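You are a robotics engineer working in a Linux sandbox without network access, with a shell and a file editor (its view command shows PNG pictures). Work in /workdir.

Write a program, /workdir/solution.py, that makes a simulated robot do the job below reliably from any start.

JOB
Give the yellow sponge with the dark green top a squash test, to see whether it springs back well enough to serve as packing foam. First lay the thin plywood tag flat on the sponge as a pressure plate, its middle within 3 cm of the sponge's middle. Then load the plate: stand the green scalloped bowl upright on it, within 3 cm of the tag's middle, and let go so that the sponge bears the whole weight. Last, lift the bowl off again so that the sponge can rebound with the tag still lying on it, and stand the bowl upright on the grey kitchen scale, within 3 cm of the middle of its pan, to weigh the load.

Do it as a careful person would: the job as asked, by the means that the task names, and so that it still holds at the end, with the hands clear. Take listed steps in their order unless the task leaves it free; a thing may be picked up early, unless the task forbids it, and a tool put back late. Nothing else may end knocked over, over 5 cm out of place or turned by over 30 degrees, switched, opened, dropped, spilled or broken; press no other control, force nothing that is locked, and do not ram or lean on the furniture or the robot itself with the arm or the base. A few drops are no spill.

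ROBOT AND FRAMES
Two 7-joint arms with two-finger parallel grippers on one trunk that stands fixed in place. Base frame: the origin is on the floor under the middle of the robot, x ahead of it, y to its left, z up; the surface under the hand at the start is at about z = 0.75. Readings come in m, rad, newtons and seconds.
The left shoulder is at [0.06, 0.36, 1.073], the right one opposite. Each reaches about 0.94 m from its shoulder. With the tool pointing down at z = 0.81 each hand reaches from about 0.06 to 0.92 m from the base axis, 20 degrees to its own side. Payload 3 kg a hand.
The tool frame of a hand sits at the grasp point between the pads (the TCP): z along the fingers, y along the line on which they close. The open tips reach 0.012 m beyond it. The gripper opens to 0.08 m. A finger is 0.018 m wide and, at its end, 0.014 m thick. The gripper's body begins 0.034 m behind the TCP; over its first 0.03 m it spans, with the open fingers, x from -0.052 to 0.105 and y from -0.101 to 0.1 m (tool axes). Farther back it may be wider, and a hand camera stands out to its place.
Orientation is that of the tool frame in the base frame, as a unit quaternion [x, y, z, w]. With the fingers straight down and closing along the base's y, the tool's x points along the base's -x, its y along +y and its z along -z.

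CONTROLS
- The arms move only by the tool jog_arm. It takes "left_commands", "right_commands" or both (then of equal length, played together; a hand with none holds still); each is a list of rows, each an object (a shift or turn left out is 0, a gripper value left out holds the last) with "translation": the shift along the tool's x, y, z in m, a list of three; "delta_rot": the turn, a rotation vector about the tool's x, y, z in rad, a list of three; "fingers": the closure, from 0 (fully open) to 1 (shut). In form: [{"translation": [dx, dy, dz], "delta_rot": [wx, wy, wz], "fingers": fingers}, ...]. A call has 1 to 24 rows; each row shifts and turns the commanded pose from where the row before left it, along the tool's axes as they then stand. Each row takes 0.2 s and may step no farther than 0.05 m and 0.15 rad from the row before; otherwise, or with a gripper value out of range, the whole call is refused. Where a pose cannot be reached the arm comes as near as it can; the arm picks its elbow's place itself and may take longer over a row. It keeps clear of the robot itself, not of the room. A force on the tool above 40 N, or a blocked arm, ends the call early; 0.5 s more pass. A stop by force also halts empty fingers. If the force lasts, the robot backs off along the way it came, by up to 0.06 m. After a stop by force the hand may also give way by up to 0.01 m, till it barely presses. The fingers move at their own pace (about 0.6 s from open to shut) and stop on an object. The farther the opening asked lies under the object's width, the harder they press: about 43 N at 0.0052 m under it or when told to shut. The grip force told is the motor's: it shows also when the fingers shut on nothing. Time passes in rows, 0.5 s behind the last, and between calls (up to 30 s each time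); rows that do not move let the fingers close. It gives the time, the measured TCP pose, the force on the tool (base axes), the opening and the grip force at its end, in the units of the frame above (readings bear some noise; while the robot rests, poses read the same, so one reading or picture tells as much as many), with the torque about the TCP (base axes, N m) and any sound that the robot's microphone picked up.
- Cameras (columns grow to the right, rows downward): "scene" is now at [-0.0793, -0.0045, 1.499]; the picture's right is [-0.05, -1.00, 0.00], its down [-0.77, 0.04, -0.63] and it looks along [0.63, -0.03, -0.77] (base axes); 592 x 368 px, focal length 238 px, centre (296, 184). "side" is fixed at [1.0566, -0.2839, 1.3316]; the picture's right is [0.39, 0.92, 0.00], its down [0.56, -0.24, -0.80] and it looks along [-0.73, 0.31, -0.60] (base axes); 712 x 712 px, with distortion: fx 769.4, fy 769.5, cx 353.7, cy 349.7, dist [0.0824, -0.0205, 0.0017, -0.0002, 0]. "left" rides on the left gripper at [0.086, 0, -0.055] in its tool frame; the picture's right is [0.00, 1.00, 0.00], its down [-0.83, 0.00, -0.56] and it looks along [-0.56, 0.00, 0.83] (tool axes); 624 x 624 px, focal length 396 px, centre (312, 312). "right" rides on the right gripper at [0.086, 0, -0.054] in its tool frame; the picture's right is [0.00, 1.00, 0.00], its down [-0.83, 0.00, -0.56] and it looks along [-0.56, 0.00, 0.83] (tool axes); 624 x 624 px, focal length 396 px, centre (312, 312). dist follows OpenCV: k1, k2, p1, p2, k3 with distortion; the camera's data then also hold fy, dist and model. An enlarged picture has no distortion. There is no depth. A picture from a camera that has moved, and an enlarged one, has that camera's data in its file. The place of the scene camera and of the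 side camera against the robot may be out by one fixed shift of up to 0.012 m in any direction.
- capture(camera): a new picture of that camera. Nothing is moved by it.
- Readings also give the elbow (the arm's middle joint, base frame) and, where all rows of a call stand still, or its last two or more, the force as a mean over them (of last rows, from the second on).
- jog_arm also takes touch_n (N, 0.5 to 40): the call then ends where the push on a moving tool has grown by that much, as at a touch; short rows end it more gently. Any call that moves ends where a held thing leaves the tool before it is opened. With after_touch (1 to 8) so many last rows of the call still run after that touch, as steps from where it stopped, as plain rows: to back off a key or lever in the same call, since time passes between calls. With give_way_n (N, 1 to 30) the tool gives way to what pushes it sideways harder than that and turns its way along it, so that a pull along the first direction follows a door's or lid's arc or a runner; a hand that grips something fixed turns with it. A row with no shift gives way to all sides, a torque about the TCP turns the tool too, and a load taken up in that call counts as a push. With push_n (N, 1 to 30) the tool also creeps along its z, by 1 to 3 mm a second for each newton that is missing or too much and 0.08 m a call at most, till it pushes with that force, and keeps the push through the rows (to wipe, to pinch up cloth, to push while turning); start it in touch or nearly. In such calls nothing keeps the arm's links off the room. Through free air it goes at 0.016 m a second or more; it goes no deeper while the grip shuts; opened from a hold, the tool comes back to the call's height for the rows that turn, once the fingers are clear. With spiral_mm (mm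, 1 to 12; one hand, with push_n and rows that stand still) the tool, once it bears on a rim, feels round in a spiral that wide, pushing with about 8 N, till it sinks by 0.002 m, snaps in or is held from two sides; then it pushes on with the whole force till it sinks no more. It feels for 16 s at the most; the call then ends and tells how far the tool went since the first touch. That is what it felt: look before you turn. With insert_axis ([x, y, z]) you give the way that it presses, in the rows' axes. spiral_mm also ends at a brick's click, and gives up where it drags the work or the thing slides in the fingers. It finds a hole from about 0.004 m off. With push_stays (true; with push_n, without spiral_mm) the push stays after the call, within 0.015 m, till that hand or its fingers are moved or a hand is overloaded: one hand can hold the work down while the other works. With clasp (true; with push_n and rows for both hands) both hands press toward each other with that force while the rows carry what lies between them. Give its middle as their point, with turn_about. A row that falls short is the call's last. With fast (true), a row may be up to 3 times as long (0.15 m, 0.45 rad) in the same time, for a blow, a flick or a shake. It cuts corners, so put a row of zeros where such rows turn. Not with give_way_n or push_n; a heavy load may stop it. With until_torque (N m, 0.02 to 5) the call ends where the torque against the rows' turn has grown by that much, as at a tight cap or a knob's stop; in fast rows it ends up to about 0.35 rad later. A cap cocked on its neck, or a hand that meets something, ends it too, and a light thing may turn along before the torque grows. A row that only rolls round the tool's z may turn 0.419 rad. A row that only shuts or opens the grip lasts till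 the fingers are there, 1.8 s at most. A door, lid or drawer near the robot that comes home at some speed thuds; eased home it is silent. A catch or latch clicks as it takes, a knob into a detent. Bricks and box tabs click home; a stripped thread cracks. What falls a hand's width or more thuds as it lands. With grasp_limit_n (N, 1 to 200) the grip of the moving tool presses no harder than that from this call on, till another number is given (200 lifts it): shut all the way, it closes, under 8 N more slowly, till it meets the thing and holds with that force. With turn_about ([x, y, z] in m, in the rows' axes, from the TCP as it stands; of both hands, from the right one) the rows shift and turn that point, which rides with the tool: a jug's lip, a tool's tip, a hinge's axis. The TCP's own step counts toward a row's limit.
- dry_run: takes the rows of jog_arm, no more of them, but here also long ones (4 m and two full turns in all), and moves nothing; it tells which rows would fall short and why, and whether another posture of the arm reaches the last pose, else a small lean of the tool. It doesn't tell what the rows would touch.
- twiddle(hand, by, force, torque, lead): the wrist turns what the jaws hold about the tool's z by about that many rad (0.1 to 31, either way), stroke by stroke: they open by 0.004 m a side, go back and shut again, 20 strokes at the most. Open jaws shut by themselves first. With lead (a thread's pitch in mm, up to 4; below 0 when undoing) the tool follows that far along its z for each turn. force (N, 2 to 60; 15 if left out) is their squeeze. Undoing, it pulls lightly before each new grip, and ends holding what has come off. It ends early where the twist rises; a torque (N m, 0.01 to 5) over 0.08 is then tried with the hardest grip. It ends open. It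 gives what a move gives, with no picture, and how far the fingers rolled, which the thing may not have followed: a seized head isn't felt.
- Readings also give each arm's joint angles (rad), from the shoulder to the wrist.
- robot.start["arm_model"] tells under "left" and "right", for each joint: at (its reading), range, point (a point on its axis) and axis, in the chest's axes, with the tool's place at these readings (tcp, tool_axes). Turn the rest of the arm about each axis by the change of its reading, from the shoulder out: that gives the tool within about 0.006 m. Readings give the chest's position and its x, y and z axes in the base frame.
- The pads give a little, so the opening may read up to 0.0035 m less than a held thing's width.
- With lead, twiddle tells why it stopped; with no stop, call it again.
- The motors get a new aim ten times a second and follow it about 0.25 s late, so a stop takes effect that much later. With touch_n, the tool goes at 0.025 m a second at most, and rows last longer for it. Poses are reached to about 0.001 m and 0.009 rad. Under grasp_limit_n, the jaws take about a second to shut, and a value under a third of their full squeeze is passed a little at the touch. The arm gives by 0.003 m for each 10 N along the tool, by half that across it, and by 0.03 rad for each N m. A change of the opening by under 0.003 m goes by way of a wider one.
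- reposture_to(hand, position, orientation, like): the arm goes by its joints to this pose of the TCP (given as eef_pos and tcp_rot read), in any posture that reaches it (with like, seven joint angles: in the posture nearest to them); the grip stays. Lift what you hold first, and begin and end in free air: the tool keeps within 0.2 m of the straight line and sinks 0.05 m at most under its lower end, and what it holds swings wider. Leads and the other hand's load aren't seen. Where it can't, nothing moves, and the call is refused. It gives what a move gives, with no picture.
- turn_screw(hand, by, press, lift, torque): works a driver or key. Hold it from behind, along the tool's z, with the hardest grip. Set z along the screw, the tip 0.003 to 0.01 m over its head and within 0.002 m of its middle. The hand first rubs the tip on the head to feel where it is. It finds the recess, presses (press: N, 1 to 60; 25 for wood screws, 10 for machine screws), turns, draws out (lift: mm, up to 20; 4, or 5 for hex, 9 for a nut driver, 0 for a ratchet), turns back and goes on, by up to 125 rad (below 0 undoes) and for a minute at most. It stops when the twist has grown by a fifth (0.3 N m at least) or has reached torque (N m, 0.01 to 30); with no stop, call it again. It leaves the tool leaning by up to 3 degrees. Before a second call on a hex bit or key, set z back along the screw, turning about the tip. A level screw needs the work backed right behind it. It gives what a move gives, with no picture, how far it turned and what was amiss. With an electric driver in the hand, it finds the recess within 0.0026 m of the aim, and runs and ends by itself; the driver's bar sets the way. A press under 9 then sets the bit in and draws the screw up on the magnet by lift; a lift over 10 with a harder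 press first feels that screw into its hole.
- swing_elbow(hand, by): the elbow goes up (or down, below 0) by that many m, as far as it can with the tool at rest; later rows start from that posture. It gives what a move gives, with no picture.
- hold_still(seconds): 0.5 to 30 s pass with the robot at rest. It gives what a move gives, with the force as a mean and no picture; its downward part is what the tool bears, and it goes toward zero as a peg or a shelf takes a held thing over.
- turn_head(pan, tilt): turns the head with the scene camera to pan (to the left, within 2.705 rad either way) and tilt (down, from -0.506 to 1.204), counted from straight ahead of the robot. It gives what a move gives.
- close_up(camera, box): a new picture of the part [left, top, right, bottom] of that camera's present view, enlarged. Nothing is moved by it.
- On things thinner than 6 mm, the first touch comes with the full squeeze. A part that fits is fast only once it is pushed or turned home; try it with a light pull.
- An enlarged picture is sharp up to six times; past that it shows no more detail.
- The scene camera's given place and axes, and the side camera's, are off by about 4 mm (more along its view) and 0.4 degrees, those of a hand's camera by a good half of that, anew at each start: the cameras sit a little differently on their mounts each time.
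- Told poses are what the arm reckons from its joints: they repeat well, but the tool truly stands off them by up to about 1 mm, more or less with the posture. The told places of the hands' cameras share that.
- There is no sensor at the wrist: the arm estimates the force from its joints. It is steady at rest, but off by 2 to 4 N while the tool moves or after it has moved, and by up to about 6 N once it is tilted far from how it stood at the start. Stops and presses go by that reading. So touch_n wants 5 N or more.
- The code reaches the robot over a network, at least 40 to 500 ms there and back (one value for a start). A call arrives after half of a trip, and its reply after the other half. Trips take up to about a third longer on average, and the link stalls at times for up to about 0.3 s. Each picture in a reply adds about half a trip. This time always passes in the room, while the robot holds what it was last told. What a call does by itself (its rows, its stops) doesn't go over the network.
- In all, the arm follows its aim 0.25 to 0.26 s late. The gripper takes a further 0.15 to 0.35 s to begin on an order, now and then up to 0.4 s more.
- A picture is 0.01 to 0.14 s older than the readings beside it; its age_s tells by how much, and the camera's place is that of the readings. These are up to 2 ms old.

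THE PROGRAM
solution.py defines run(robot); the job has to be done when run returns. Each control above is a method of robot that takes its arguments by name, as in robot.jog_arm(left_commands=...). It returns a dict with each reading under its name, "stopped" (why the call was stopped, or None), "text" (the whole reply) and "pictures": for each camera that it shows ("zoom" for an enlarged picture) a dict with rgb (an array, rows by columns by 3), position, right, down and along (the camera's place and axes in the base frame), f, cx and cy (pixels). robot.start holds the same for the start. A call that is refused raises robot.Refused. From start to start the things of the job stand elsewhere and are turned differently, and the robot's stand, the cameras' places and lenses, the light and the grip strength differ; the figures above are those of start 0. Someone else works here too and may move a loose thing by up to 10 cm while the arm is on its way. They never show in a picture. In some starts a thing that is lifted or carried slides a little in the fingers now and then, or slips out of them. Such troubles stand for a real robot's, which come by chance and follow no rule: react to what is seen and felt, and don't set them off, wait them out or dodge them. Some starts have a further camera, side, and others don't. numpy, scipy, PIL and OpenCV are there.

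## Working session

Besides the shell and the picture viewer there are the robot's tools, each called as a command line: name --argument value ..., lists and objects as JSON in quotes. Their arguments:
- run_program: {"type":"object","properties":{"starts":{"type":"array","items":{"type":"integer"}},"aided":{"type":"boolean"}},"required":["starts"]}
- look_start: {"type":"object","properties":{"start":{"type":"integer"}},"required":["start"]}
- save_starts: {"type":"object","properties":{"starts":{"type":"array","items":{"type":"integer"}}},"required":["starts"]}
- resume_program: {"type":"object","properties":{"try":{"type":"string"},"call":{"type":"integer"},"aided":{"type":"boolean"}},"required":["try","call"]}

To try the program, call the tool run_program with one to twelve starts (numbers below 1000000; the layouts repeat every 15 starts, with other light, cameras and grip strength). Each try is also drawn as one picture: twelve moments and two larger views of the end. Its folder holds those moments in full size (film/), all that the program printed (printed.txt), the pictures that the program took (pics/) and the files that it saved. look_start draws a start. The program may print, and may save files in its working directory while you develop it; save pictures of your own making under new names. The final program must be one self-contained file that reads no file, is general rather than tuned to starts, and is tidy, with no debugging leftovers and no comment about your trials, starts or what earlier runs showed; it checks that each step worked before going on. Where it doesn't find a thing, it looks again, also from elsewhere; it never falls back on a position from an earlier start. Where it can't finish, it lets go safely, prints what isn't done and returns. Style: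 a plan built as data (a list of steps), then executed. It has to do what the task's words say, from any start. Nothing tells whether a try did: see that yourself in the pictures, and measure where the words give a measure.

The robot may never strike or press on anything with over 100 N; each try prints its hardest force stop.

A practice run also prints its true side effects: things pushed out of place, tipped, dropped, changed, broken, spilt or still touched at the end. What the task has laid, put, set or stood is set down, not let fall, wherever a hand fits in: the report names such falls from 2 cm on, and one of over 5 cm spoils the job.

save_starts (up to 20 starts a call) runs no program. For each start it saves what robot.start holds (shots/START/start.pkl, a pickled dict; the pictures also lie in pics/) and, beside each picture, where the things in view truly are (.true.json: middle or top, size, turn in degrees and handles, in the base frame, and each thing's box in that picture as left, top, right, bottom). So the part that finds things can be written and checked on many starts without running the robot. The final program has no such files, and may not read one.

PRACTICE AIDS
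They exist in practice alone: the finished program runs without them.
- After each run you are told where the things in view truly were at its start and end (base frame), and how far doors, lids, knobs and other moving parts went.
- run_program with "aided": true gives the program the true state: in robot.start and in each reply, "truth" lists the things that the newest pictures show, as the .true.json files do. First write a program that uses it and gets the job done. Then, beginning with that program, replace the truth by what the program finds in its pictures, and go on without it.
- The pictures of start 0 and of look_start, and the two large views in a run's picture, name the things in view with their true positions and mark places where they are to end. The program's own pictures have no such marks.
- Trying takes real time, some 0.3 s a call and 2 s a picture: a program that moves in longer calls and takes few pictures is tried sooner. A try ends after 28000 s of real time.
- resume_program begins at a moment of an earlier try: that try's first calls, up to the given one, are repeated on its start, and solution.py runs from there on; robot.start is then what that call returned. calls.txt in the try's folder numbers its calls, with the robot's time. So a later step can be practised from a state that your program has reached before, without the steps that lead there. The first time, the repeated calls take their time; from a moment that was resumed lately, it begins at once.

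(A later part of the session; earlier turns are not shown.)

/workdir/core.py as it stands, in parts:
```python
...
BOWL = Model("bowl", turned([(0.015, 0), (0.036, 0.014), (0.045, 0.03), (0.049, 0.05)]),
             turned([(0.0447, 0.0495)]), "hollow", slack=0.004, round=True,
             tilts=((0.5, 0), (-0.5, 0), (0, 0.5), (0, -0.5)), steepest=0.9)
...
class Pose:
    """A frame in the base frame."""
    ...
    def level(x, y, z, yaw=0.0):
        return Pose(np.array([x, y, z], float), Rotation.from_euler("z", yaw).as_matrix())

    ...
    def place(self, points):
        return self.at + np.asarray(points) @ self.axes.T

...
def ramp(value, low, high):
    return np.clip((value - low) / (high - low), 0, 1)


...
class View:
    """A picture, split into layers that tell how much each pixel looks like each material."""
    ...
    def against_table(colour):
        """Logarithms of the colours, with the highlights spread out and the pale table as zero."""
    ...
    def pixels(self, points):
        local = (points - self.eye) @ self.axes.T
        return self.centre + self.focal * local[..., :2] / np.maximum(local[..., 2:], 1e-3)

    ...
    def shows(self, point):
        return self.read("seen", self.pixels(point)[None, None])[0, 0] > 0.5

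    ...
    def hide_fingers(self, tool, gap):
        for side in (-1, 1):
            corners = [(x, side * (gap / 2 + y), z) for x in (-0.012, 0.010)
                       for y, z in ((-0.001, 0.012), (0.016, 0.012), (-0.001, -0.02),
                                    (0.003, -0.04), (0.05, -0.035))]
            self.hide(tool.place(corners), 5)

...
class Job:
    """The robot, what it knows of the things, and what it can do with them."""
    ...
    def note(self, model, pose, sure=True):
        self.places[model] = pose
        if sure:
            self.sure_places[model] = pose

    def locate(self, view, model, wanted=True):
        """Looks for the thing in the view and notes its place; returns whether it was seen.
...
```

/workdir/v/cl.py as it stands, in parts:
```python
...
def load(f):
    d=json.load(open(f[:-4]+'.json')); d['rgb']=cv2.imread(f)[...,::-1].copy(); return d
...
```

View /tmp/m.png

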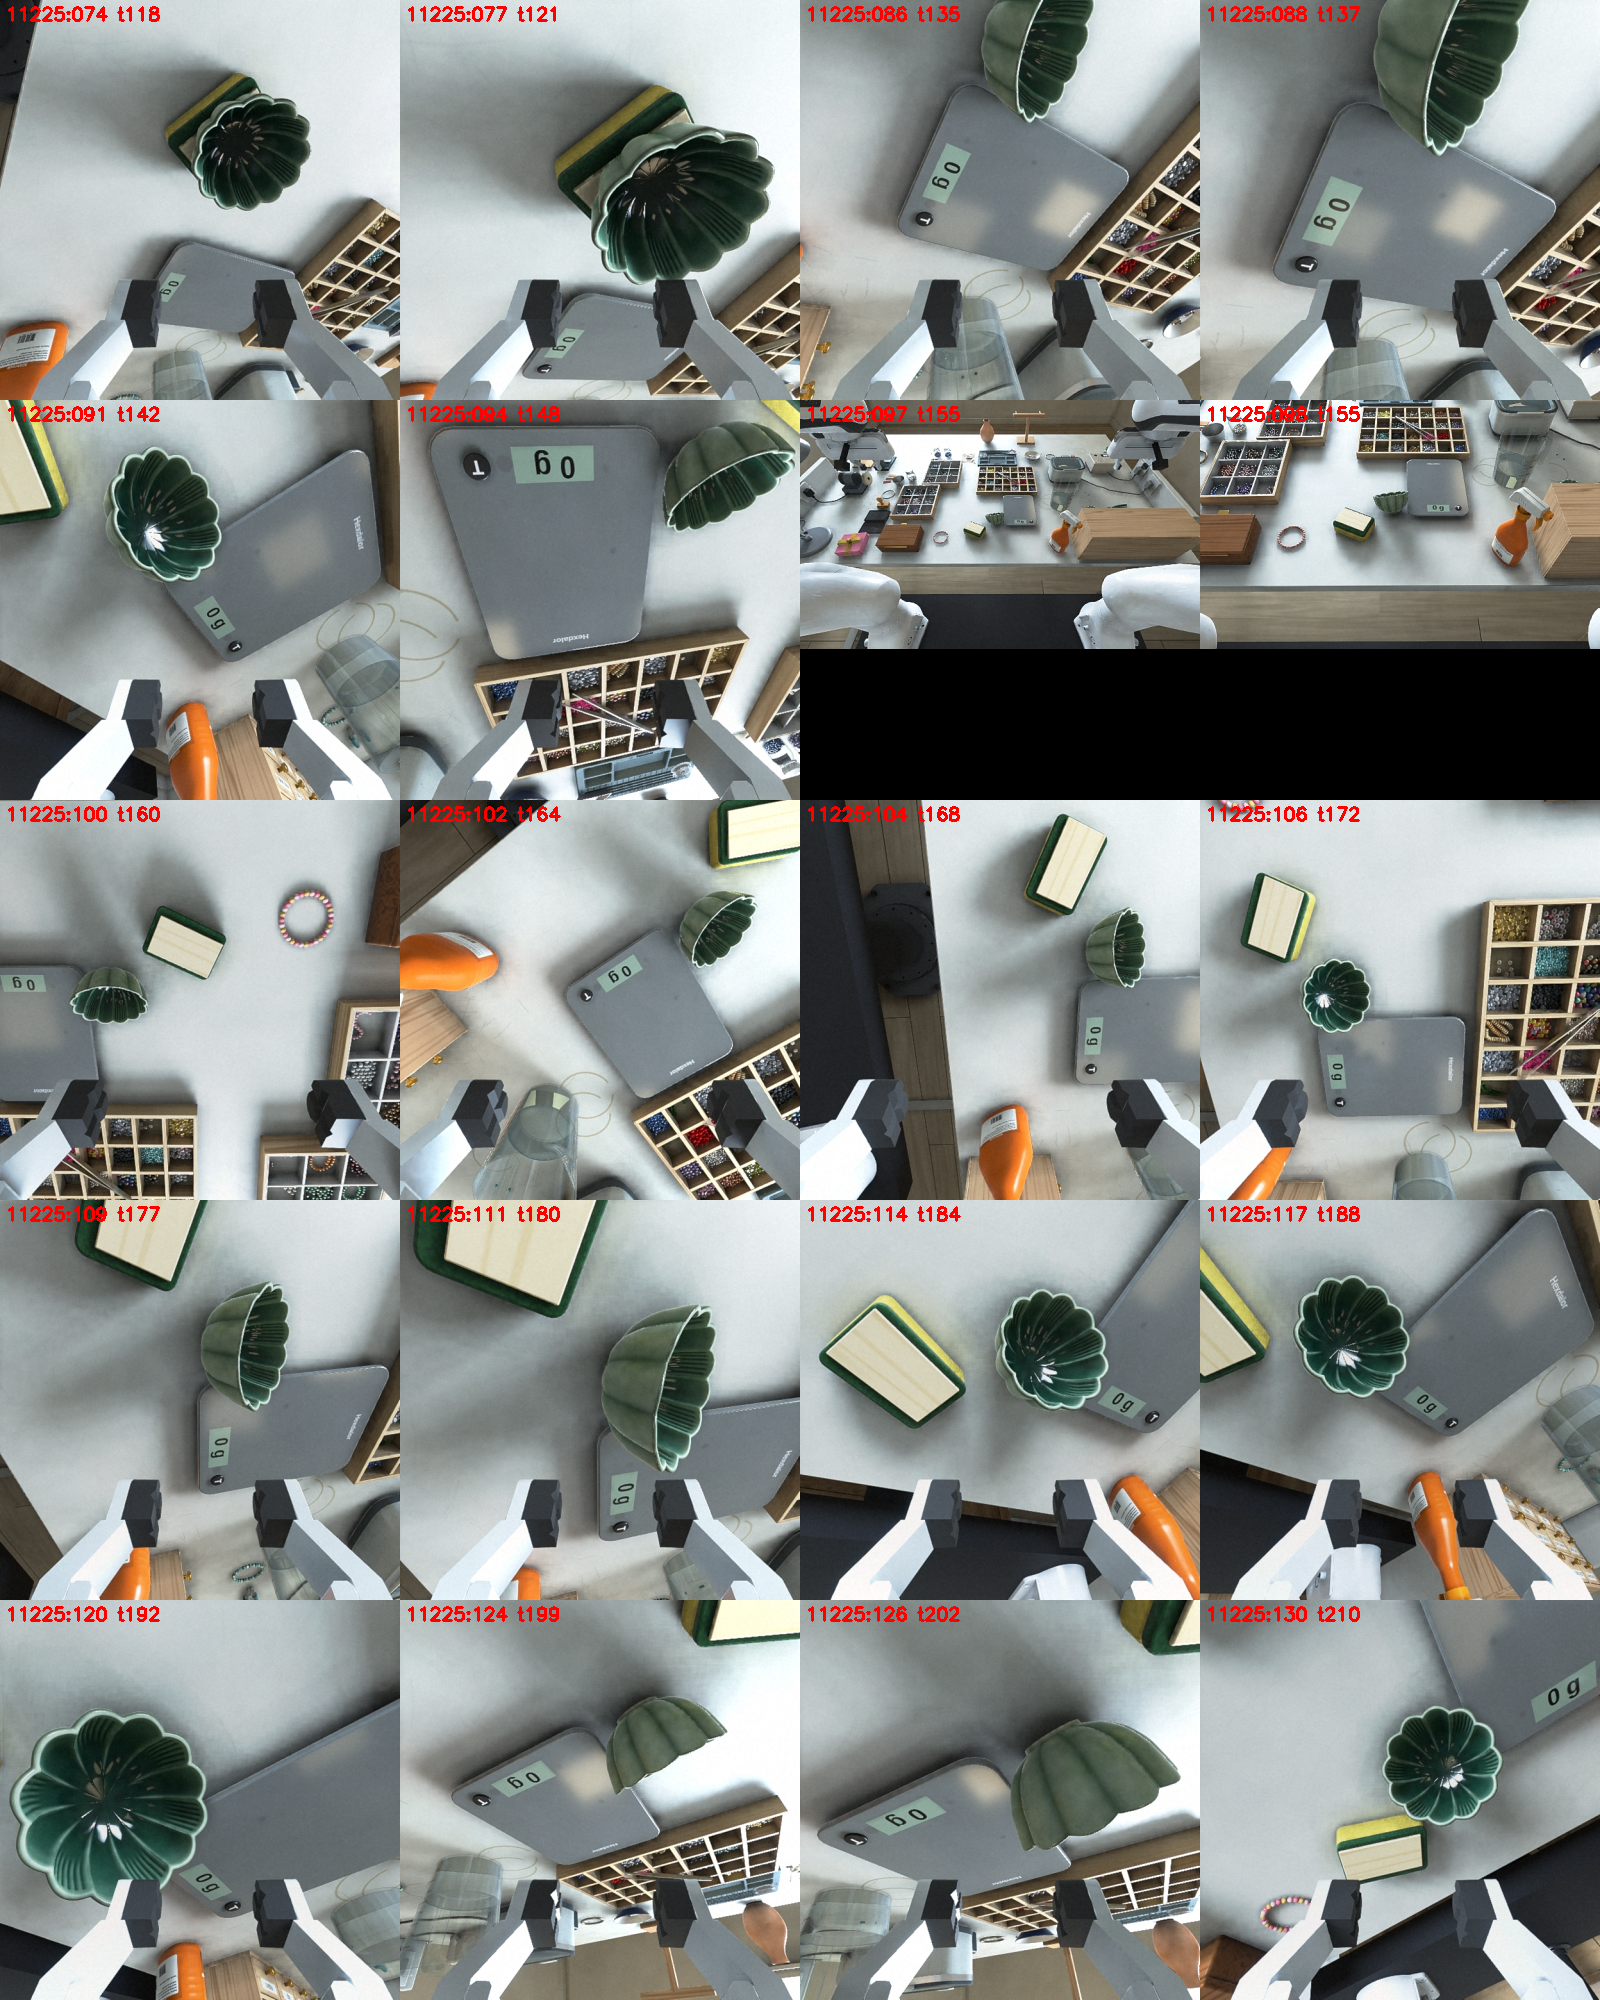

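```bash
cd /workdir && cat src/a_head.py src/b_vision.py; cat v/tipped.py v/reg_bowl.py
```

```text
"""Squash test of a sponge: tag on the sponge, bowl on the tag, then bowl on the scale.

Things are found in pictures by colour and then fitted by their outlines. The head camera
gives the overview, the hand camera the exact places. The plan at the end of this file is
a list of steps, each with a check of its result.
"""
from collections import Counter
from dataclasses import dataclass, replace
from itertools import product
from typing import Callable

import cv2
import numpy as np
from scipy.spatial.transform import Rotation

TABLE = 0.75
WORK_AREA = ((0.16, 0.92), (-0.50, 0.56))
CELL = 0.004
UP = np.array([0.0, 0.0, 1.0])


# ---------------------------------------------------------------- shapes of the things

def slab(length, width, corner, bottom, top):
    """Edge points of a plate with rounded corners."""
    angles = np.radians([quarter * 90 + part for quarter in range(4) for part in (1, 30, 60, 89)])
    rays = np.stack([np.cos(angles), np.sin(angles)], 1)
    ring = np.sign(rays) * (np.array([length, width]) / 2 - corner) + corner * rays
    return np.vstack([np.c_[ring, np.full(len(ring), z)] for z in (bottom, top)])


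def turned(profile, count=36):
    """Surface points of a round body, given as pairs of radius and height."""
    angles = np.linspace(0, 2 * np.pi, count, endpoint=False)
    return np.array([[r * np.cos(a), r * np.sin(a), z] for r, z in profile for a in angles])


@dataclass(frozen=True, eq=False)
class Model:
    """A thing's shape. Its origin is the middle of its underside, and x runs along its length.

    `face` is the part that is looked for in the picture layer `layer`, or by its edges alone.
    `tilts` are turns about its x and y to try where no level pose fits; `steepest` is the most it can lean.
    """
    name: str
    body: np.ndarray
    face: np.ndarray
    layer: str | None
    hidden_by: tuple = ()
    slack: float = 0.002
    round: bool = False
    tilts: tuple = ()
    steepest: float = np.pi

    @property
    def height(self):
        return self.face[:, 2].max()


TAG = Model("tag", slab(0.085, 0.048, 0, 0, 0.003), slab(0.085, 0.048, 0, 0.0005, 0.003),
            "wood", hidden_by=("glaze",), tilts=((0.8, 0), (-0.8, 0), (0, 0.55), (0, -0.55)))
SPONGE = Model("sponge", slab(0.093, 0.064, 0.007, 0, 0.032), slab(0.093, 0.064, 0.007, 0.025, 0.032),
               "scourer", hidden_by=("wood", "glaze"))
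BOWL = Model("bowl", turned([(0.015, 0), (0.036, 0.014), (0.045, 0.03), (0.049, 0.05)]),
             turned([(0.0447, 0.0495)]), "hollow", slack=0.004, round=True,
             tilts=((0.5, 0), (-0.5, 0), (0, 0.5), (0, -0.5)), steepest=0.9)
FLUTES = turned([(0.045 * np.sin(angle), 0.05 - 0.044 * np.cos(angle)) for angle in np.linspace(0.3, 1.3, 24)],
                count=144).reshape(24, 144, 3)
SCALE = Model("scale", slab(0.22, 0.17, 0.018, 0, 0.018), slab(0.218, 0.168, 0.018, 0.016, 0.018),
              None, hidden_by=("glaze", "scourer"), slack=0.004)
DISPLAY = Model("display", *[slab(0.024, 0.060, 0, 0.0179, 0.018)] * 2, "display")
DISPLAY_TO_MIDDLE = 0.086
MIDDLE_TO_PAN = 0.018


@dataclass(frozen=True, eq=False)
class Pose:
    """A frame in the base frame."""
    at: np.ndarray
    axes: np.ndarray

    @staticmethod
    def level(x, y, z, yaw=0.0):
        return Pose(np.array([x, y, z], float), Rotation.from_euler("z", yaw).as_matrix())

    @property
    def yaw(self):
        return np.arctan2(self.axes[1, 0], self.axes[0, 0])

    @property
    def tilt(self):
        return np.arccos(np.clip(self.axes[2, 2], -1, 1))

    @property
    def leans(self):
        return self.tilt > 0.17

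    def levelled(self):
        return Pose.level(*self.at, self.yaw)

    def place(self, points):
        return self.at + np.asarray(points) @ self.axes.T

    def nudged(self, change):
        return Pose(self.at + change[:3], Rotation.from_rotvec(change[3:]).as_matrix() @ self.axes)


def apart(a, b):
    """Level distance between two points."""
    return float(np.hypot(a[0] - b[0], a[1] - b[1]))


def ramp(value, low, high):
    return np.clip((value - low) / (high - low), 0, 1)


def without_specks(layer):
    filled = cv2.morphologyEx(layer, cv2.MORPH_CLOSE, np.ones((3, 3), np.uint8))
    return cv2.morphologyEx(filled, cv2.MORPH_OPEN, np.ones((5, 5), np.uint8))


GRID = np.stack(np.meshgrid(*(np.arange(*span, CELL) for span in WORK_AREA), indexing="ij"), -1)


def grid_at(height):
    return np.dstack([GRID, np.full(GRID.shape[:2], height)])


def cells_near(point, distance):
    return np.linalg.norm(GRID - point[:2], axis=2) < distance


def cells_of(points):
    cells = np.round((points[..., :2] - GRID[0, 0]) / CELL).astype(np.int32)
    return np.clip(cells, 0, np.array(GRID.shape[:2], np.int32) - 1)


# ---------------------------------------------------------------- pictures

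@dataclass
class Match:
    """A fitted pose, the share of its outline in view, and the share of that on an edge.

    `hold` is small where the edges found all run one way and so leave the pose open.
    """
    pose: Pose
    in_view: float = 0.0
    support: float = 0.0
    hold: float = 0.0

    @property
    def good(self):
        return (self.in_view >= 0.22 and self.hold >= 0.05
                and self.support >= (0.7 if self.pose.tilt < 0.3 else 0.85))

    @property
    def clear(self):
        return self.support > 0.85 and self.in_view > 0.55

    @property
    def merit(self):
        return self.support + 0.4 * self.in_view - 0.2 * self.pose.tilt


class View:
    """A picture, split into layers that tell how much each pixel looks like each material."""

    def __init__(self, picture):
        self.eye = np.array(picture["position"])
        self.axes = np.array([picture[key] for key in ("right", "down", "along")])
        self.focal = picture["f"]
        self.centre = np.array([picture["cx"], picture["cy"]])
        self.boxes = {}
        colour = cv2.GaussianBlur(picture["rgb"].astype(np.float32), (0, 0), 0.9)
        red, green, blue = cv2.split(self.against_table(colour))
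        greenness, yellowness, light = green - red, green - blue, (red + green + blue) / 3
        glare = ramp(np.minimum(colour[..., 0], colour[..., 1]), 240, 248)
        warmth = (yellowness - greenness) * (1 + ramp(light, 0.05, 0.3))
        wood = (ramp(warmth, 0.04, 0.13) * ramp(yellowness, 0.62, 0.5)
                * np.maximum(ramp(greenness, 0.03, -0.01), glare) * ramp(light, -0.75, -0.5))
        glaze = np.maximum(ramp(greenness, 0.04, 0.10) * ramp(light, -0.05, -0.25), ramp(light, -1.3, -1.7))
        scourer = ramp(greenness, 0.2, 0.35) * ramp(yellowness, 0.23, 0.32)
        hollow = (np.maximum(ramp(greenness, 0.16, 0.3), ramp(light, -1.1, -1.5))
                  * ramp(yellowness - 0.5 * greenness, 0.11, 0.06))
        mirroring = ramp(light, -1.6, -1.9) * ramp(greenness, 0.15, 0.05)
        self.layers = {
            "wood": without_specks(wood),
            "scourer": scourer,
            "glaze": without_specks(glaze * ramp(yellowness, 0.35, 0.27)),
            "hollow": without_specks(np.maximum(hollow, mirroring)),
            "display": (ramp(greenness + yellowness, 0.05, 0.12) * ramp(greenness, 0.0, 0.04)
                        * ramp(light, -1.1, -0.7)),
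            "colour": colour,
            "light": light,
            "tint": np.hypot(greenness, yellowness) * (1 - glare),
            "seen": np.ones_like(light),
        }

    @staticmethod
    def against_table(colour):
        """Logarithms of the colours, with the highlights spread out and the pale table as zero."""
        value = np.minimum(colour, 252.5) / 255
        value = np.minimum(value, 0.8) + 0.2 * np.arctanh(ramp(value, 0.8, 1.0))
        logs = np.log(value + 0.015)
        some = logs[::6, ::6].reshape(-1, 3)
        some = some[some.mean(1) >= np.percentile(some.mean(1), 35)]
        plain = (np.ptp(some, axis=1) < 0.3) & (some.max(1) < 0.05)
        pale = some[plain] if plain.sum() > 50 else some
        white = np.median(pale - pale.mean(1, keepdims=True), 0) + np.percentile(pale.mean(1), 70)
        return (logs - white).astype(np.float32)

    def pixels(self, points):
        local = (points - self.eye) @ self.axes.T
        return self.centre + self.focal * local[..., :2] / np.maximum(local[..., 2:], 1e-3)

    def read(self, layer, pixels):
        layer = self.layers[layer] if isinstance(layer, str) else layer
        return cv2.remap(layer, pixels.astype(np.float32), None, cv2.INTER_LINEAR)

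    def shows(self, point):
        return self.read("seen", self.pixels(point)[None, None])[0, 0] > 0.5

    def hide(self, points, margin):
        """Marks what lies behind the body with these corner points as not seen."""
        hull = cv2.convexHull(np.clip(self.pixels(points), -5000, 5000).astype(np.int32))
        cv2.fillConvexPoly(self.layers["seen"], hull, 0)
        cv2.polylines(self.layers["seen"], [hull], True, 0, 2 * margin)

    def hide_fingers(self, tool, gap):
        for side in (-1, 1):
            corners = [(x, side * (gap / 2 + y), z) for x in (-0.012, 0.010)
                       for y, z in ((-0.001, 0.012), (0.016, 0.012), (-0.001, -0.02),
                                    (0.003, -0.04), (0.05, -0.035))]
            self.hide(tool.place(corners), 5)

    def covered(self, model, pixels):
        """How far something else keeps these pixels from showing the thing."""
        return np.max([1 - self.read("seen", pixels)]
                      + [self.read(layer, pixels) for layer in model.hidden_by], 0)

    def behind_boxes(self, model, points):
        """Which of the thing's points lie well behind the other box-shaped things."""
        behind = np.zeros(len(points), bool)
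        for other, pose in self.boxes.items():
            rays, eye = (points - self.eye) @ pose.axes + 1e-9, (self.eye - pose.at) @ pose.axes
            faces = np.stack([(corner - eye) / rays for corner in (other.body.min(0), other.body.max(0))])
            enters, leaves = faces.min(0).max(1), faces.max(0).min(1)
            depth = (1 - enters) * np.linalg.norm(rays, axis=1)
            behind |= (other is not model) & (enters < leaves) & (depth > 0.012)
        return behind

    def scan(self, model, base, region, count=3):
        """The likeliest level poses at this height: its colour inside the outline, none around."""
        pixels = self.pixels(grid_at(base + model.height))
        own = self.read(model.layer, pixels) * self.read("seen", pixels)
        other = np.clip(1 - own - self.covered(model, pixels), 0, 1)
        half = int(np.abs(model.face).max() * 1.3 / CELL) + 5
        turns = [0.0] if model.round else np.radians(np.arange(0, 180, 15))
        scores = []
        for yaw in turns:
            corners = Pose.level(0, 0, 0, yaw).place(model.face)[:, 1::-1] / CELL + half
            inside = np.zeros((2 * half + 1,) * 2, np.float32)
            cv2.fillConvexPoly(inside, cv2.convexHull((corners * 16).astype(np.int32)), 1, shift=4)
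            ring = cv2.dilate(inside, np.ones((7, 7), np.uint8)) - inside
            scores.append(cv2.filter2D(own, -1, inside / inside.sum() - ring / ring.sum())
                          - cv2.filter2D(other, -1, 0.5 * inside / inside.sum()))
        best, turn = np.where(region, np.max(scores, 0), -1), np.argmax(scores, 0)
        poses = []
        for _ in range(count):
            cell = np.unravel_index(best.argmax(), best.shape)
            if best[cell] < -0.2:
                break
            poses.append(Pose.level(*GRID[cell], base, turns[turn[cell]]))
            best[cells_near(GRID[cell], 0.04)] = -1
        return poses

    def outline(self, model, pose, count=80):
        """Evenly spread points of the model's outline, and their outward normals in the picture."""
        order = cv2.convexHull(self.pixels(pose.place(model.face)).astype(np.float32),
                               returnPoints=False)[:, 0]
        loop = model.face[np.r_[order, order[0]]]
        way = np.r_[0, np.cumsum(np.linalg.norm(np.diff(loop, axis=0), axis=1))]
        stops = (np.arange(count) + 0.5) / count * way[-1]
        side = np.searchsorted(way, stops) - 1
        along = np.diff(self.pixels(pose.place(loop)), axis=0)[side]
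        normals = along[:, ::-1] * [1, -1] / (np.linalg.norm(along, axis=1, keepdims=True) + 1e-9)
        return np.stack([np.interp(stops, way, part) for part in loop.T], 1), normals

    def edges(self, model, pixels, normals, reach, step):
        """For each outline point: the offset of its edge, whether it has one, whether it shows."""
        half = round(reach / step)
        offsets = np.arange(-half - 5, half + 6) * step
        lines = pixels[:, None] + normals[:, None] * offsets[:, None]
        colours, seen = self.read("colour", lines), self.read("seen", lines) > 0.99
        covered = self.covered(model, lines) > 0.5
        contrast = np.linalg.norm(colours[:, 6:-4] - colours[:, 4:-6], axis=2)
        if model.layer:
            own = self.read(model.layer, lines)
            border = np.maximum(own[:, :-10], own[:, 2:-8]) - np.minimum(own[:, 8:-2], own[:, 10:])
            strength = ramp(border, 0.1, 0.6) * contrast / (contrast + 8)
        else:
            gradual = np.linalg.norm(colours[:, 10:] - colours[:, :-10], axis=2) / 5
            strength = ramp(contrast - gradual, 2, 14) * np.linspace(1, 0.45, contrast.shape[1])
        strength *= seen[:, :-10] & seen[:, 10:] & ~covered[:, 9:-1]
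        offsets = offsets[5:-5]
        peak = np.argmax(strength * (1 - 0.3 * np.abs(offsets) / reach), 1)
        near = (contrast ** 2 + 1e-3) * (np.abs(offsets - offsets[peak, None]) < 2.5 * step)
        found = strength[np.arange(len(peak)), peak] > 0.25
        return near @ offsets / near.sum(1), found, seen[:, half] & ~covered[:, half + 9]

    def fit(self, model, pose, reach=0.014):
        """Draws the model's outline onto the edges in the picture, from a pose within reach."""
        if (pose.at - self.eye) @ self.axes[2] < 0.05:
            return Match(pose)
        scale = self.focal / np.linalg.norm(pose.at - self.eye)
        step, slack = max(0.8, 0.0004 * scale), max(1.5, model.slack * scale)
        free = [0, 1, 2, 3, 4, 5] if model.tilts else [0, 1, 2, 5]
        moves = np.diag([1, 1, 1, 25, 25, 25])[free] * 1e-3
        for span in np.geomspace(reach * scale, 2 * slack, 5).tolist() + [2 * slack]:
            points, normals = self.outline(model, pose)
            pixels = self.pixels(pose.place(points))
            offsets, found, shows = self.edges(model, pixels, normals, span, step)
            found, shows = (found, shows) & ~self.behind_boxes(model, pose.place(points))
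            slopes = np.stack([((self.pixels(pose.nudged(move).place(points)) - pixels) * normals).sum(1)
                               for move in moves], 1)
            change = np.zeros(len(moves))
            for width in (span, span / 2, span / 4, span / 4):
                weighted = slopes.T * found / (1 + ((offsets - slopes @ change) / width) ** 2) ** 2
                change = np.linalg.solve(weighted @ slopes + 0.2 * (scale / 1000) ** 2 * np.eye(len(moves)),
                                         weighted @ offsets)
            pose = pose.nudged(change @ moves)
        on_edge = found & (np.abs(offsets - slopes @ change) < slack)
        shows |= on_edge
        hold = np.linalg.eigvalsh(normals[on_edge].T @ normals[on_edge] / len(normals))[0]
        return Match(pose, shows.mean(), on_edge.sum() / max(shows.sum(), 1), hold)

    def settle(self, model, pose, base):
        """The level pose at this height that looks the same as the fitted one, but for its size."""
        ray = pose.place([0, 0, model.height]) - self.eye
        x, y, _ = self.eye + ray * (base + model.height - self.eye[2]) / ray[2]
        return Pose.level(x, y, base, pose.yaw)

    def prop(self, model, pose, base):
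        """The leaning pose, moved along the line of sight till its lowest point is at this height."""
        ray = pose.at - self.eye
        return replace(pose, at=pose.at + ray * (base - pose.place(model.body)[:, 2].min()) / ray[2])

    def mirrored(self, pose):
        """The bowl's other pose in which its rim looks the same."""
        rim = pose.place([0, 0, BOWL.height])
        turn = Rotation.from_rotvec(np.pi * (rim - self.eye) / np.linalg.norm(rim - self.eye)).as_matrix()
        return Pose(rim + turn @ (pose.at - rim), turn @ pose.axes)

    def flute_misfit(self, match):
        """Small where the flutes in the picture run to the foot of the fitted bowl."""
        light = self.read("light", self.pixels(match.pose.place(FLUTES)))
        along, across = (np.abs(np.diff(light, axis=axis)).mean() for axis in (0, 1))
        return along / (across + 1e-6)

    def starts(self, model, base, region):
        if model is not SCALE:
            return self.scan(model, base, region)
        poses = []
        for display in self.scan(DISPLAY, base, True, 4):
            display = self.settle(DISPLAY, self.fit(DISPLAY, display, reach=0.006).pose, base)
            for yaw in display.yaw + np.radians([-5, 0, 5, 175, 180, 185]):
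                facing = Pose.level(*display.at, yaw)
                poses.append(replace(facing, at=facing.place([DISPLAY_TO_MIDDLE, 0, 0])))
        return poses

    def find(self, model, bases, region, guess=None, scan=True):
        """Good fits at about these heights and in the region, a mask of the table's cells; the best first.

        Fitting begins at the guess, and goes on to level and then leaning poses till one is clear.
        """
        def fits(starts):
            play = 0.08 * (self.eye[2] - TABLE)
            return [match for match in (self.fit(model, start) for start in starts)
                    if match.good and min(bases) - play < match.pose.at[2] < max(bases) + play
                    and match.pose.tilt < model.steepest and region[tuple(cells_of(match.pose.at))]]

        def settled():
            return not scan or any(match.clear for match in matches)

        guesses = [guess] if guess else []
        matches = fits(guesses)
        if not settled():
            starts = [start for base in bases for start in self.starts(model, base, region)]
            matches += fits(starts)
            if not settled():
                matches += fits(start.nudged(np.r_[0, 0, 0, start.axes[:, :2] @ tilt])
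                                for start in guesses + starts for tilt in model.tilts)
        matches.sort(key=lambda match: -match.merit)
        if matches and model is BOWL:
            matches[0] = min([matches[0], *fits([self.mirrored(matches[0].pose)])], key=self.flute_misfit)
        return matches
import sys,glob,pickle,time; sys.path[:0]=['/workdir']
import core as C, numpy as np, cv2
from scipy.spatial.transform import Rotation as Ro
from multiprocessing import Pool
def one(f):
    d=pickle.load(open(f,'rb'))
    side=[s for s in('left','right') if s in d['pictures']]
    t=[t for t in d.get('truth') or [] if t['name']=='green scalloped bowl']
    if not side or not t or t[0].get('tilt',0)<15 or 'approach' not in d['where'] and 'take' not in d['where'] and d['where']: return
    t=t[0]; side=side[0]; l=d['last']
    v=C.View(d['pictures'][side]); v.hide_fingers(C.Pose(np.array(l[side+'_eef_pos']),Ro.from_quat(l[side+'_tcp_rot']).as_matrix()),l[side+'_finger_gap'])
    rng=np.random.default_rng(int(f[-7:-4]))
    g=C.Pose.level(*(np.array(t['centre'][:2])+rng.normal(0,.02,2)),0.75)
    t0=time.process_time()
    ms=v.find(C.BOWL,C.BASES[C.BOWL],np.linalg.norm(C.GRID-g.at[:2],axis=2)<.135,g)
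    dt=time.process_time()-t0
    if not ms: return f,None,dt,t
    m=ms[0]; p=min((v.prop(C.BOWL,m.pose,b) for b in C.BASES[C.BOWL]),key=lambda p:abs(p.at[2]-m.pose.at[2]))
    return f,(np.degrees(m.pose.tilt),((p.place([0,0,.025])-t['centre'])*1000).round(),m.in_view,m.support),dt,t
if __name__=='__main__':
    fs=sorted(f for r in sys.argv[1:] for f in glob.glob(r+'/*.pkl'))
    res=[r for r in Pool(4).map(one,fs) if r]
    bad=[]
    for f,m,dt,t in res:
        if m is None or abs(m[0]-t['tilt'])>8 or np.abs(m[1]).max()>6:
            print(f[5:],m and '%.0f %s %.2f %.2f'%m); bad.append(f)
    print(len(res),'views; none',sum(r[1] is None for r in res),'bad',len(bad),'cpu %.2f'%np.mean([r[2] for r in res]))
    ims=[]
    for f in bad[:32]:
        p=pickle.load(open(f,'rb'))['pictures']; im=(p.get('left') or p['right'])['rgb'][...,::-1]; h=im.shape[0]
        o=cv2.resize(im[int(.05*h):int(.75*h),int(.15*h):int(.85*h)],(180,180),interpolation=cv2.INTER_AREA); cv2.putText(o,f.split('start')[1][:-4],(3,15),0,.5,(0,0,255),2); ims.append(o)
    while len(ims)%8 or not ims: ims.append(np.zeros((180,180,3),np.uint8))
    cv2.imwrite('/tmp/m.png',np.vstack([np.hstack(ims[i:i+8]) for i in range(0,len(ims),8)]))
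import sys; sys.path[:0]=['/workdir','/tmp']
import pickle,numpy as np,glob,importlib,time,cv2,os
from multiprocessing import Pool
from scipy.spatial.transform import Rotation as Ro
cv2.setNumThreads(1)
mods=[importlib.import_module(m) for m in sys.argv[1].split(',')]
def one(f):
    d=pickle.load(open(f,'rb'))
    if 'last' not in d or not d.get('truth') or 'where' not in d: return
    k=list(d['pictures'])[0]; l=d['last']
    t=[t for t in d['truth'] if t['name']=='green scalloped bowl']
    if k=='scene' or not t: return
    t=t[0]; c=np.array(t['centre'])
    if k!='zoom' and l[k+'_finger_gap']<0.02: return
    out=[]
    for C in mods:
        M=C.BOWL; v=C.View(d['pictures'][k])
        if k!='zoom':
            v.hide_fingers(C.Pose(np.array(l[k+'_eef_pos']),Ro.from_quat(l[k+'_tcp_rot']).as_matrix()),l[k+'_finger_gap'])
            if not v.shows(c) or np.linalg.norm(c-v.eye)>.45: return
        region=np.linalg.norm(C.GRID-c[:2],axis=2)<(2 if k=='zoom' else 0.135)
        g=None if k=='zoom' else C.Pose.level(*(c[:2]+np.random.default_rng(int(f[-7:-4])).normal(0,.006,2)),c[2]-.025)
        ms=v.find(M,C.BASES[M],region,g)
        if not ms: out.append((np.nan,np.nan,0)); continue
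        p=ms[0].pose; tl=t.get('tilt',0) or 0
        q=v.prop(M,p,.768 if c[2]>.79 else .75) if tl>10 else v.settle(M,p,c[2]-.025)
        out.append((np.hypot(*(q.place([0,0,.025])-c)[:2])*1000,abs(np.degrees(p.tilt)-tl),ms[0].support))
    return f,k,t.get('tilt',0) or 0,out
fs=sorted(sum([glob.glob(f'runs/{g}/[0-9][0-9][0-9].pkl') for g in sys.argv[2:]],[]))
with Pool(2) as p: R=[r for r in p.map(one,fs,4) if r]
for lab,sel in (('zoom',lambda r:r[1]=='zoom' and r[2]<10),('hand',lambda r:r[1]!='zoom' and r[2]<10),('lean zoom',lambda r:r[1]=='zoom' and r[2]>=10),('lean hand',lambda r:r[1]!='zoom' and r[2]>=10)):
    for i,m in enumerate(mods):
        e=np.array([r[3][i] for r in R if sel(r)])
        if len(e): print(lab,m.__name__,'n',len(e),'miss',np.isnan(e[:,0]).sum(),'big',(e[:,0]>(12 if 'zoom' in lab else 6)).sum(),'huge',(e[:,0]>25).sum(),'tilt off',(e[:,1]>10).sum(),'med %.1f'%np.nanmedian(e[:,0]),'unclear',(e[:,2]<=.85).sum())
pickle.dump(R,open('/tmp/R.pkl','wb'))
```

```bash
cd /workdir && cat > v/lay.py <<'EOF'
import sys,pickle,cv2,numpy as np
sys.path.insert(0,'/workdir'); import core as C
ims=[]
for a in sys.argv[1:]:
    d=pickle.load(open(f'runs/{a}.pkl','rb')); k=list(d['pictures'])[-1]; v=C.View(d['pictures'][k])
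    t=[t for t in d['truth'] if t['name']=='green scalloped bowl'][0]
    c=v.pixels(np.array(t['centre'])); r=int(0.075*v.focal/np.linalg.norm(v.eye-t['centre']))
    def crop(im):
        M=np.array([[100/r,0,100-c[0]*100/r],[0,100/r,100-c[1]*100/r]]); return cv2.warpAffine(im,M,(200,200))
    g=lambda n: np.dstack([(v.layers[n]*255).astype(np.uint8)]*3)
    ims.append(np.vstack([crop(d['pictures'][k]['rgb'][...,::-1].copy()),crop(g('glaze')),crop(g('hollow'))]))
cv2.imwrite('/tmp/m.png',np.hstack(ims))
print(t)
EOF
R=045_start11225; python v/lay.py $R/086 $R/091 $R/094 $R/098 $R/100 $R/111 $R/120 $R/126
python - <<'EOF'
import glob,pickle,collections
n=collections.Counter()
for f in sorted(glob.glob('/workdir/runs/*/[0-9][0-9][0-9].pkl')):
    try: d=pickle.load(open(f,'rb'))
    except Exception: continue
    t=[t for t in d.get('truth') or [] if t['name']=='green scalloped bowl']
    if t and (t[0].get('tilt') or 0)>12: n[f.split('/')[3],round(t[0]['tilt']/5)*5]+=1
print(n)
EOF
```

```text
{'name': 'green scalloped bowl', 'centre': [0.521, 0.027, 0.78], 'size': [0.096, 0.096, 0.05], 'yaw': -70.0, 'tilt': 43, 'foot_top_z': [0.724, 0.837]}
Counter({('045_start11225', 45): 119, ('012_start10', 45): 85, ('025_start4', 40): 51, ('024_start2', 40): 44, ('036_start0', 40): 42, ('024_start1', 45): 25, ('025_start11', 40): 23, ('038_start0', 40): 23, ('024_start1', 40): 21, ('024_start2', 45): 9, ('033_start8', 45): 9, ('033_start8', 40): 8, ('026_start5', 40): 7, ('025_start3', 40): 6, ('012_start6', 20): 5, ('026_start9', 45): 5, ('026_start7', 40): 4, ('026_start8', 40): 4, ('033_start5', 40): 4, ('032_start10493', 40): 3, ('033_start0', 40): 3, ('033_start5', 20): 3, ('033_start5', 50): 3, ('033_start8', 35): 3, ('026_start5', 25): 2, ('035_start0', 40): 1, ('035_start0',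 45): 1})
```

View /tmp/m.png

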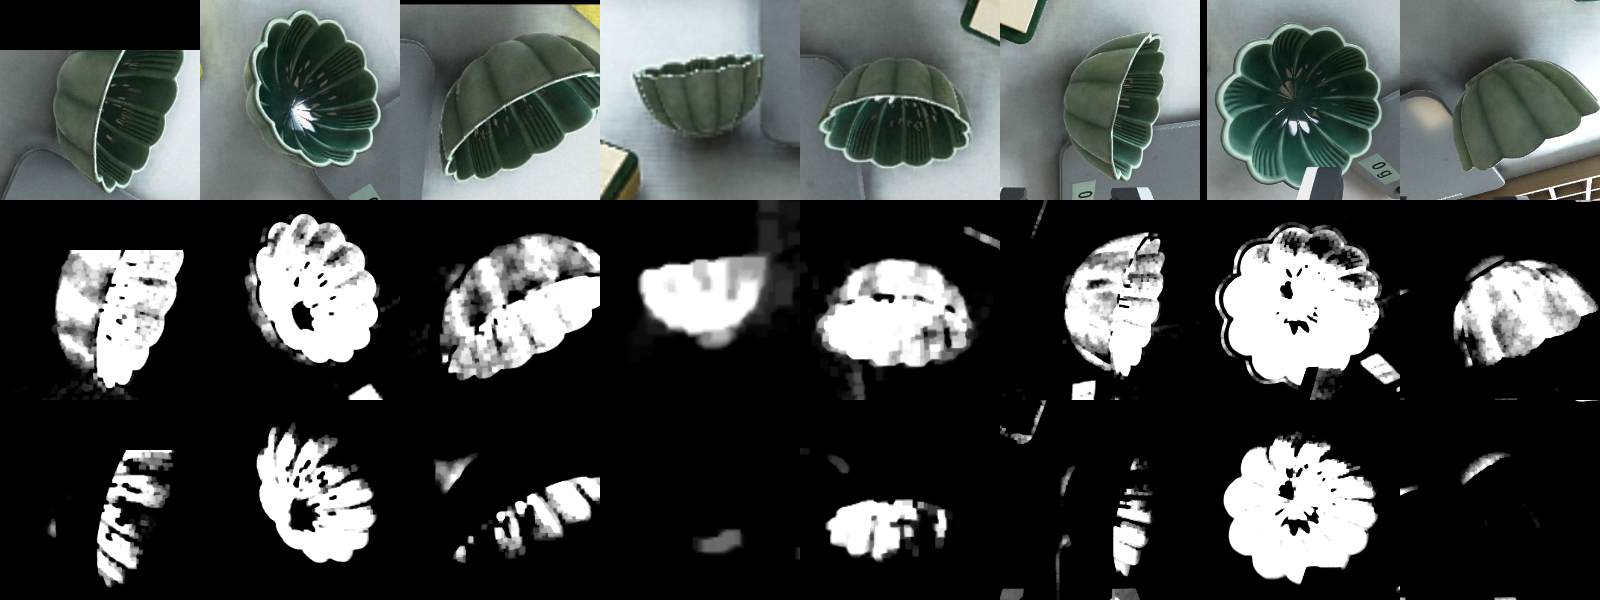

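```bash
cd /workdir && nproc && cat > v/tipset.py <<'EOF'
import sys,glob,pickle,numpy as np
sys.path.insert(0,'/workdir'); import core as C
from scipy.spatial.transform import Rotation as Ro
S=[]
for f in sorted(glob.glob('runs/*/[0-9][0-9][0-9].pkl')):
    try: d=pickle.load(open(f,'rb'))
    except Exception: continue
    t=[t for t in d.get('truth') or [] if t['name']=='green scalloped bowl']
    if not t or (t[0].get('tilt') or 0)<12 or 'last' not in d: continue
    t=t[0]; k=list(d['pictures'])[-1]; l=d['last']
    if k=='scene' or k!='zoom' and l[k+'_finger_gap']<0.02: continue
    v=C.View(d['pictures'][k]); c=np.array(t['centre'])
    if k!='zoom':
        v.hide_fingers(C.Pose(np.array(l[k+'_eef_pos']),Ro.from_quat(l[k+'_tcp_rot']).as_matrix()),l[k+'_finger_gap'])
    if not v.shows(c): continue
    key=(f.split('/')[1],tuple(np.round(c,2)),tuple(np.round(v.eye/0.02)),tuple(np.round(v.axes[2],1)))
    if key in [s['key'] for s in S]: continue
    S.append(dict(f=f,k=k,c=c,tilt=t['tilt'],key=key,dist=np.linalg.norm(c-v.eye)))
pickle.dump(S,open('v/tipset.pkl','wb'))
import collections
print(len(S),collections.Counter((s['key'][0],'zoom' if s['k']=='zoom' else 'near' if s['dist']<.3 else 'far') for s in S))
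EOF
python v/tipset.py
cat > v/tipeval.py <<'EOF'
import sys,pickle,time,importlib,numpy as np,cv2,collections
sys.path[:0]=['/workdir','/tmp']
from scipy.spatial.transform import Rotation as Ro
from multiprocessing import Pool
cv2.setNumThreads(1)
C=importlib.import_module(sys.argv[1])
S=pickle.load(open('v/tipset.pkl','rb'))
class R: start={}
def view(s):
    d=pickle.load(open(s['f'],'rb')); k=s['k']; l=d['last']; v=C.View(d['pictures'][k])
    if k!='zoom': v.hide_fingers(C.Pose(np.array(l[k+'_eef_pos']),Ro.from_quat(l[k+'_tcp_rot']).as_matrix()),l[k+'_finger_gap'])
    return d,v
def one(s):
    d,v=view(s); job=C.Job(R)
    for t in d['truth']:
        if t['name']=='sponge': job.note(C.SPONGE,C.Pose.level(*t['centre'][:2],.75,np.radians(t.get('yaw',0))))
        if t['name']=='kitchen scale': job.note(C.SCALE,C.Pose.level(*t['centre'][:2],.75,0))
    job.note(C.BOWL,C.Pose.level(*(s['c'][:2]+np.random.default_rng(int(s['f'][-7:-4])).normal(0,.02,2)),.75))
    t0=time.process_time(); ok=job.locate(v,C.BOWL); dt=time.process_time()-t0
    if not ok: return None,dt
    p=job.places[C.BOWL]
    return (np.degrees(p.tilt),np.linalg.norm(p.place([0,0,.025])-s['c'])*1000,p),dt
if __name__=='__main__':
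    with Pool(4) as p: out=p.map(one,S,2)
    T=collections.defaultdict(collections.Counter); bad=[]
    for s,(r,dt) in zip(S,out):
        kind='zoom' if s['k']=='zoom' else 'near' if s['dist']<.3 else 'far'
        res='miss' if r is None else 'ok' if abs(r[0]-s['tilt'])<9 and r[1]<9 else 'level' if r[0]==0 and r[1]<30 else 'wrong'
        T[kind][res]+=1
        if kind=='near': T[s['key'][0]][res]+=1
        if res!='ok' and kind in sys.argv[2:]: bad.append((s,r))
    for k in sorted(T): print(k,dict(T[k]))
    print('cpu mean %.2f max %.2f'%(np.mean([o[1] for o in out]),np.max([o[1] for o in out])))
    ims=[]
    for s,r in bad[:40]:
        d,v=view(s); im=d['pictures'][s['k']]['rgb'][...,::-1].copy()
        if r:
            cv2.polylines(im,[v.pixels(r[2].place(C.BOWL.face)).astype(np.int32)],True,(0,0,255),1); cv2.circle(im,tuple(v.pixels(r[2].at).astype(int).tolist()),4,(255,0,255),-1)
        c=v.pixels(s['c']); q=0.07*v.focal/s['dist']
        o=cv2.warpAffine(im,np.array([[90/q,0,90-c[0]*90/q],[0,90/q,90-c[1]*90/q]]),(180,180))
        cv2.putText(o,s['f'][5:8]+':'+s['f'].split('start')[1][:-4],(3,13),0,.45,(0,0,255),1)
        if r: cv2.putText(o,'%d/%d e%d'%(r[0],s['tilt'],r[1]),(3,175),0,.5,(0,0,255),2)
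        ims.append(o)
    while len(ims)%8 or not ims: ims.append(np.zeros((180,180,3),np.uint8))
    cv2.imwrite('/tmp/m.png',np.vstack([np.hstack(ims[i:i+8]) for i in range(0,len(ims),8)]))
EOF
cp core.py /tmp/core6.py; time python v/tipeval.py core6 near
```

```text
2
228 Counter({('024_start2', 'near'): 45, ('024_start1', 'near'): 39, ('045_start11225', 'near'): 29, ('025_start11', 'near'): 23, ('025_start4', 'near'): 15, ('033_start8', 'near'): 14, ('033_start5', 'near'): 7, ('012_start10', 'far'): 5, ('025_start3', 'near'): 5, ('026_start5', 'near'): 5, ('038_start0', 'near'): 5, ('045_start11225', 'far'): 5, ('012_start6', 'near'): 4, ('025_start4', 'far'): 4, ('026_start9', 'near'): 4, ('026_start7', 'near'): 3, ('026_start8', 'near'): 3, ('032_start10493', 'near'): 3, ('033_start0', 'near'): 2, ('012_start10', 'near'): 1, ('012_start10', 'zoom'): 1, ('024_start2', 'zoom'): 1, ('024_start2', 'far'): 1, ('025_start4', 'zoom'): 1, ('036_start0', 'zoom'): 1, ('038_start0', 'zoom'): 1, ('045_start11225', 'zoom'): 1})
012_start10 {'miss': 1}
012_start6 {'ok': 3, 'wrong': 1}
024_start1 {'ok': 35, 'miss': 4}
024_start2 {'ok': 38, 'miss': 7}
025_start11 {'miss': 3, 'ok': 20}
025_start3 {'ok': 5}
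025_start4 {'ok': 14, 'miss': 1}
026_start5 {'ok': 2, 'wrong': 2, 'miss': 1}
026_start7 {'wrong': 2, 'ok': 1}
026_start8 {'ok': 3}
026_start9 {'wrong': 1, 'ok': 1, 'miss': 2}
032_start10493 {'ok': 1, 'miss': 2}
033_start0 {'ok': 2}
033_start5 {'ok': 7}
033_start8 {'miss': 6, 'ok': 8}
038_start0 {'ok': 4, 'miss': 1}
045_start11225 {'miss': 22, 'wrong': 5, 'level': 2}
far {'miss': 10, 'level': 2, 'wrong': 3}
near {'miss': 50, 'ok': 144, 'wrong': 11, 'level': 2}
zoom {'miss': 3, 'level': 3}
cpu mean 0.26 max 0.43
real	0m36.845s
user	1m8.202s
sys	0m2.328s
```

```bash
cd /workdir && cat > v/lay2.py <<'EOF'
import sys,pickle,cv2,numpy as np
sys.path.insert(0,'/workdir'); import core as C
S=pickle.load(open('v/tipset.pkl','rb'))
ims=[]
for a in sys.argv[1:]:
    d=pickle.load(open(f'runs/{a}.pkl','rb')); k=list(d['pictures'])[-1]; v=C.View(d['pictures'][k])
    t=[t for t in d['truth'] if t['name']=='green scalloped bowl'][0]
    c=v.pixels(np.array(t['centre'])); r=int(0.075*v.focal/np.linalg.norm(v.eye-t['centre']))
    def crop(im):
        M=np.array([[80/r,0,80-c[0]*80/r],[0,80/r,80-c[1]*80/r]]); return cv2.warpAffine(im,M,(160,160))
    R,G,B=cv2.split(v.against_table(v.layers['colour'])); g,y,l=G-R,G-B,(R+G+B)/3
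    cm=lambda x,a,b: cv2.applyColorMap((C.ramp(x,a,b)*255).astype(np.uint8),cv2.COLORMAP_JET)
    shell=C.ramp(g+0.5*y,0.08,0.16)*C.ramp(g,0.0,0.04)*C.ramp(y,0.55,0.45)
    ims.append(np.vstack([crop(d['pictures'][k]['rgb'][...,::-1].copy()),crop(cm(g,-.1,.3)),crop(cm(y,-.1,.5)),crop(np.dstack([(shell*255).astype(np.uint8)]*3))]))
cv2.imwrite('/tmp/m.png',np.hstack(ims))
EOF
python - <<'EOF'
import pickle
S=pickle.load(open('/workdir/v/tipset.pkl','rb'))
seen=set()
for s in S:
    if s['key'][0] not in seen and s['dist']<.3: seen.add(s['key'][0]); print(s['f'][5:-4],end=' ')
EOF
R=045_start11225; python v/lay2.py $R/086 $R/094 $R/111 $R/120 $R/126 $(python - <<'EOF'
import pickle
S=pickle.load(open('/workdir/v/tipset.pkl','rb'))
seen=set()
for s in S:
    if s['key'][0] not in seen and s['dist']<.3 and s['key'][0] in('012_start10','024_start2','025_start4','026_start9','033_start8'): seen.add(s['key'][0]); print(s['f'][5:-4],end=' ')
EOF
)
```

```text
012_start10/062 012_start6/074 024_start1/025 024_start2/032 025_start11/046 025_start3/106 025_start4/092 026_start5/144 026_start7/108 026_start8/046 026_start9/130 032_start10493/073 033_start0/109 033_start5/057 033_start8/039 038_start0/007 045_start11225/086 
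```

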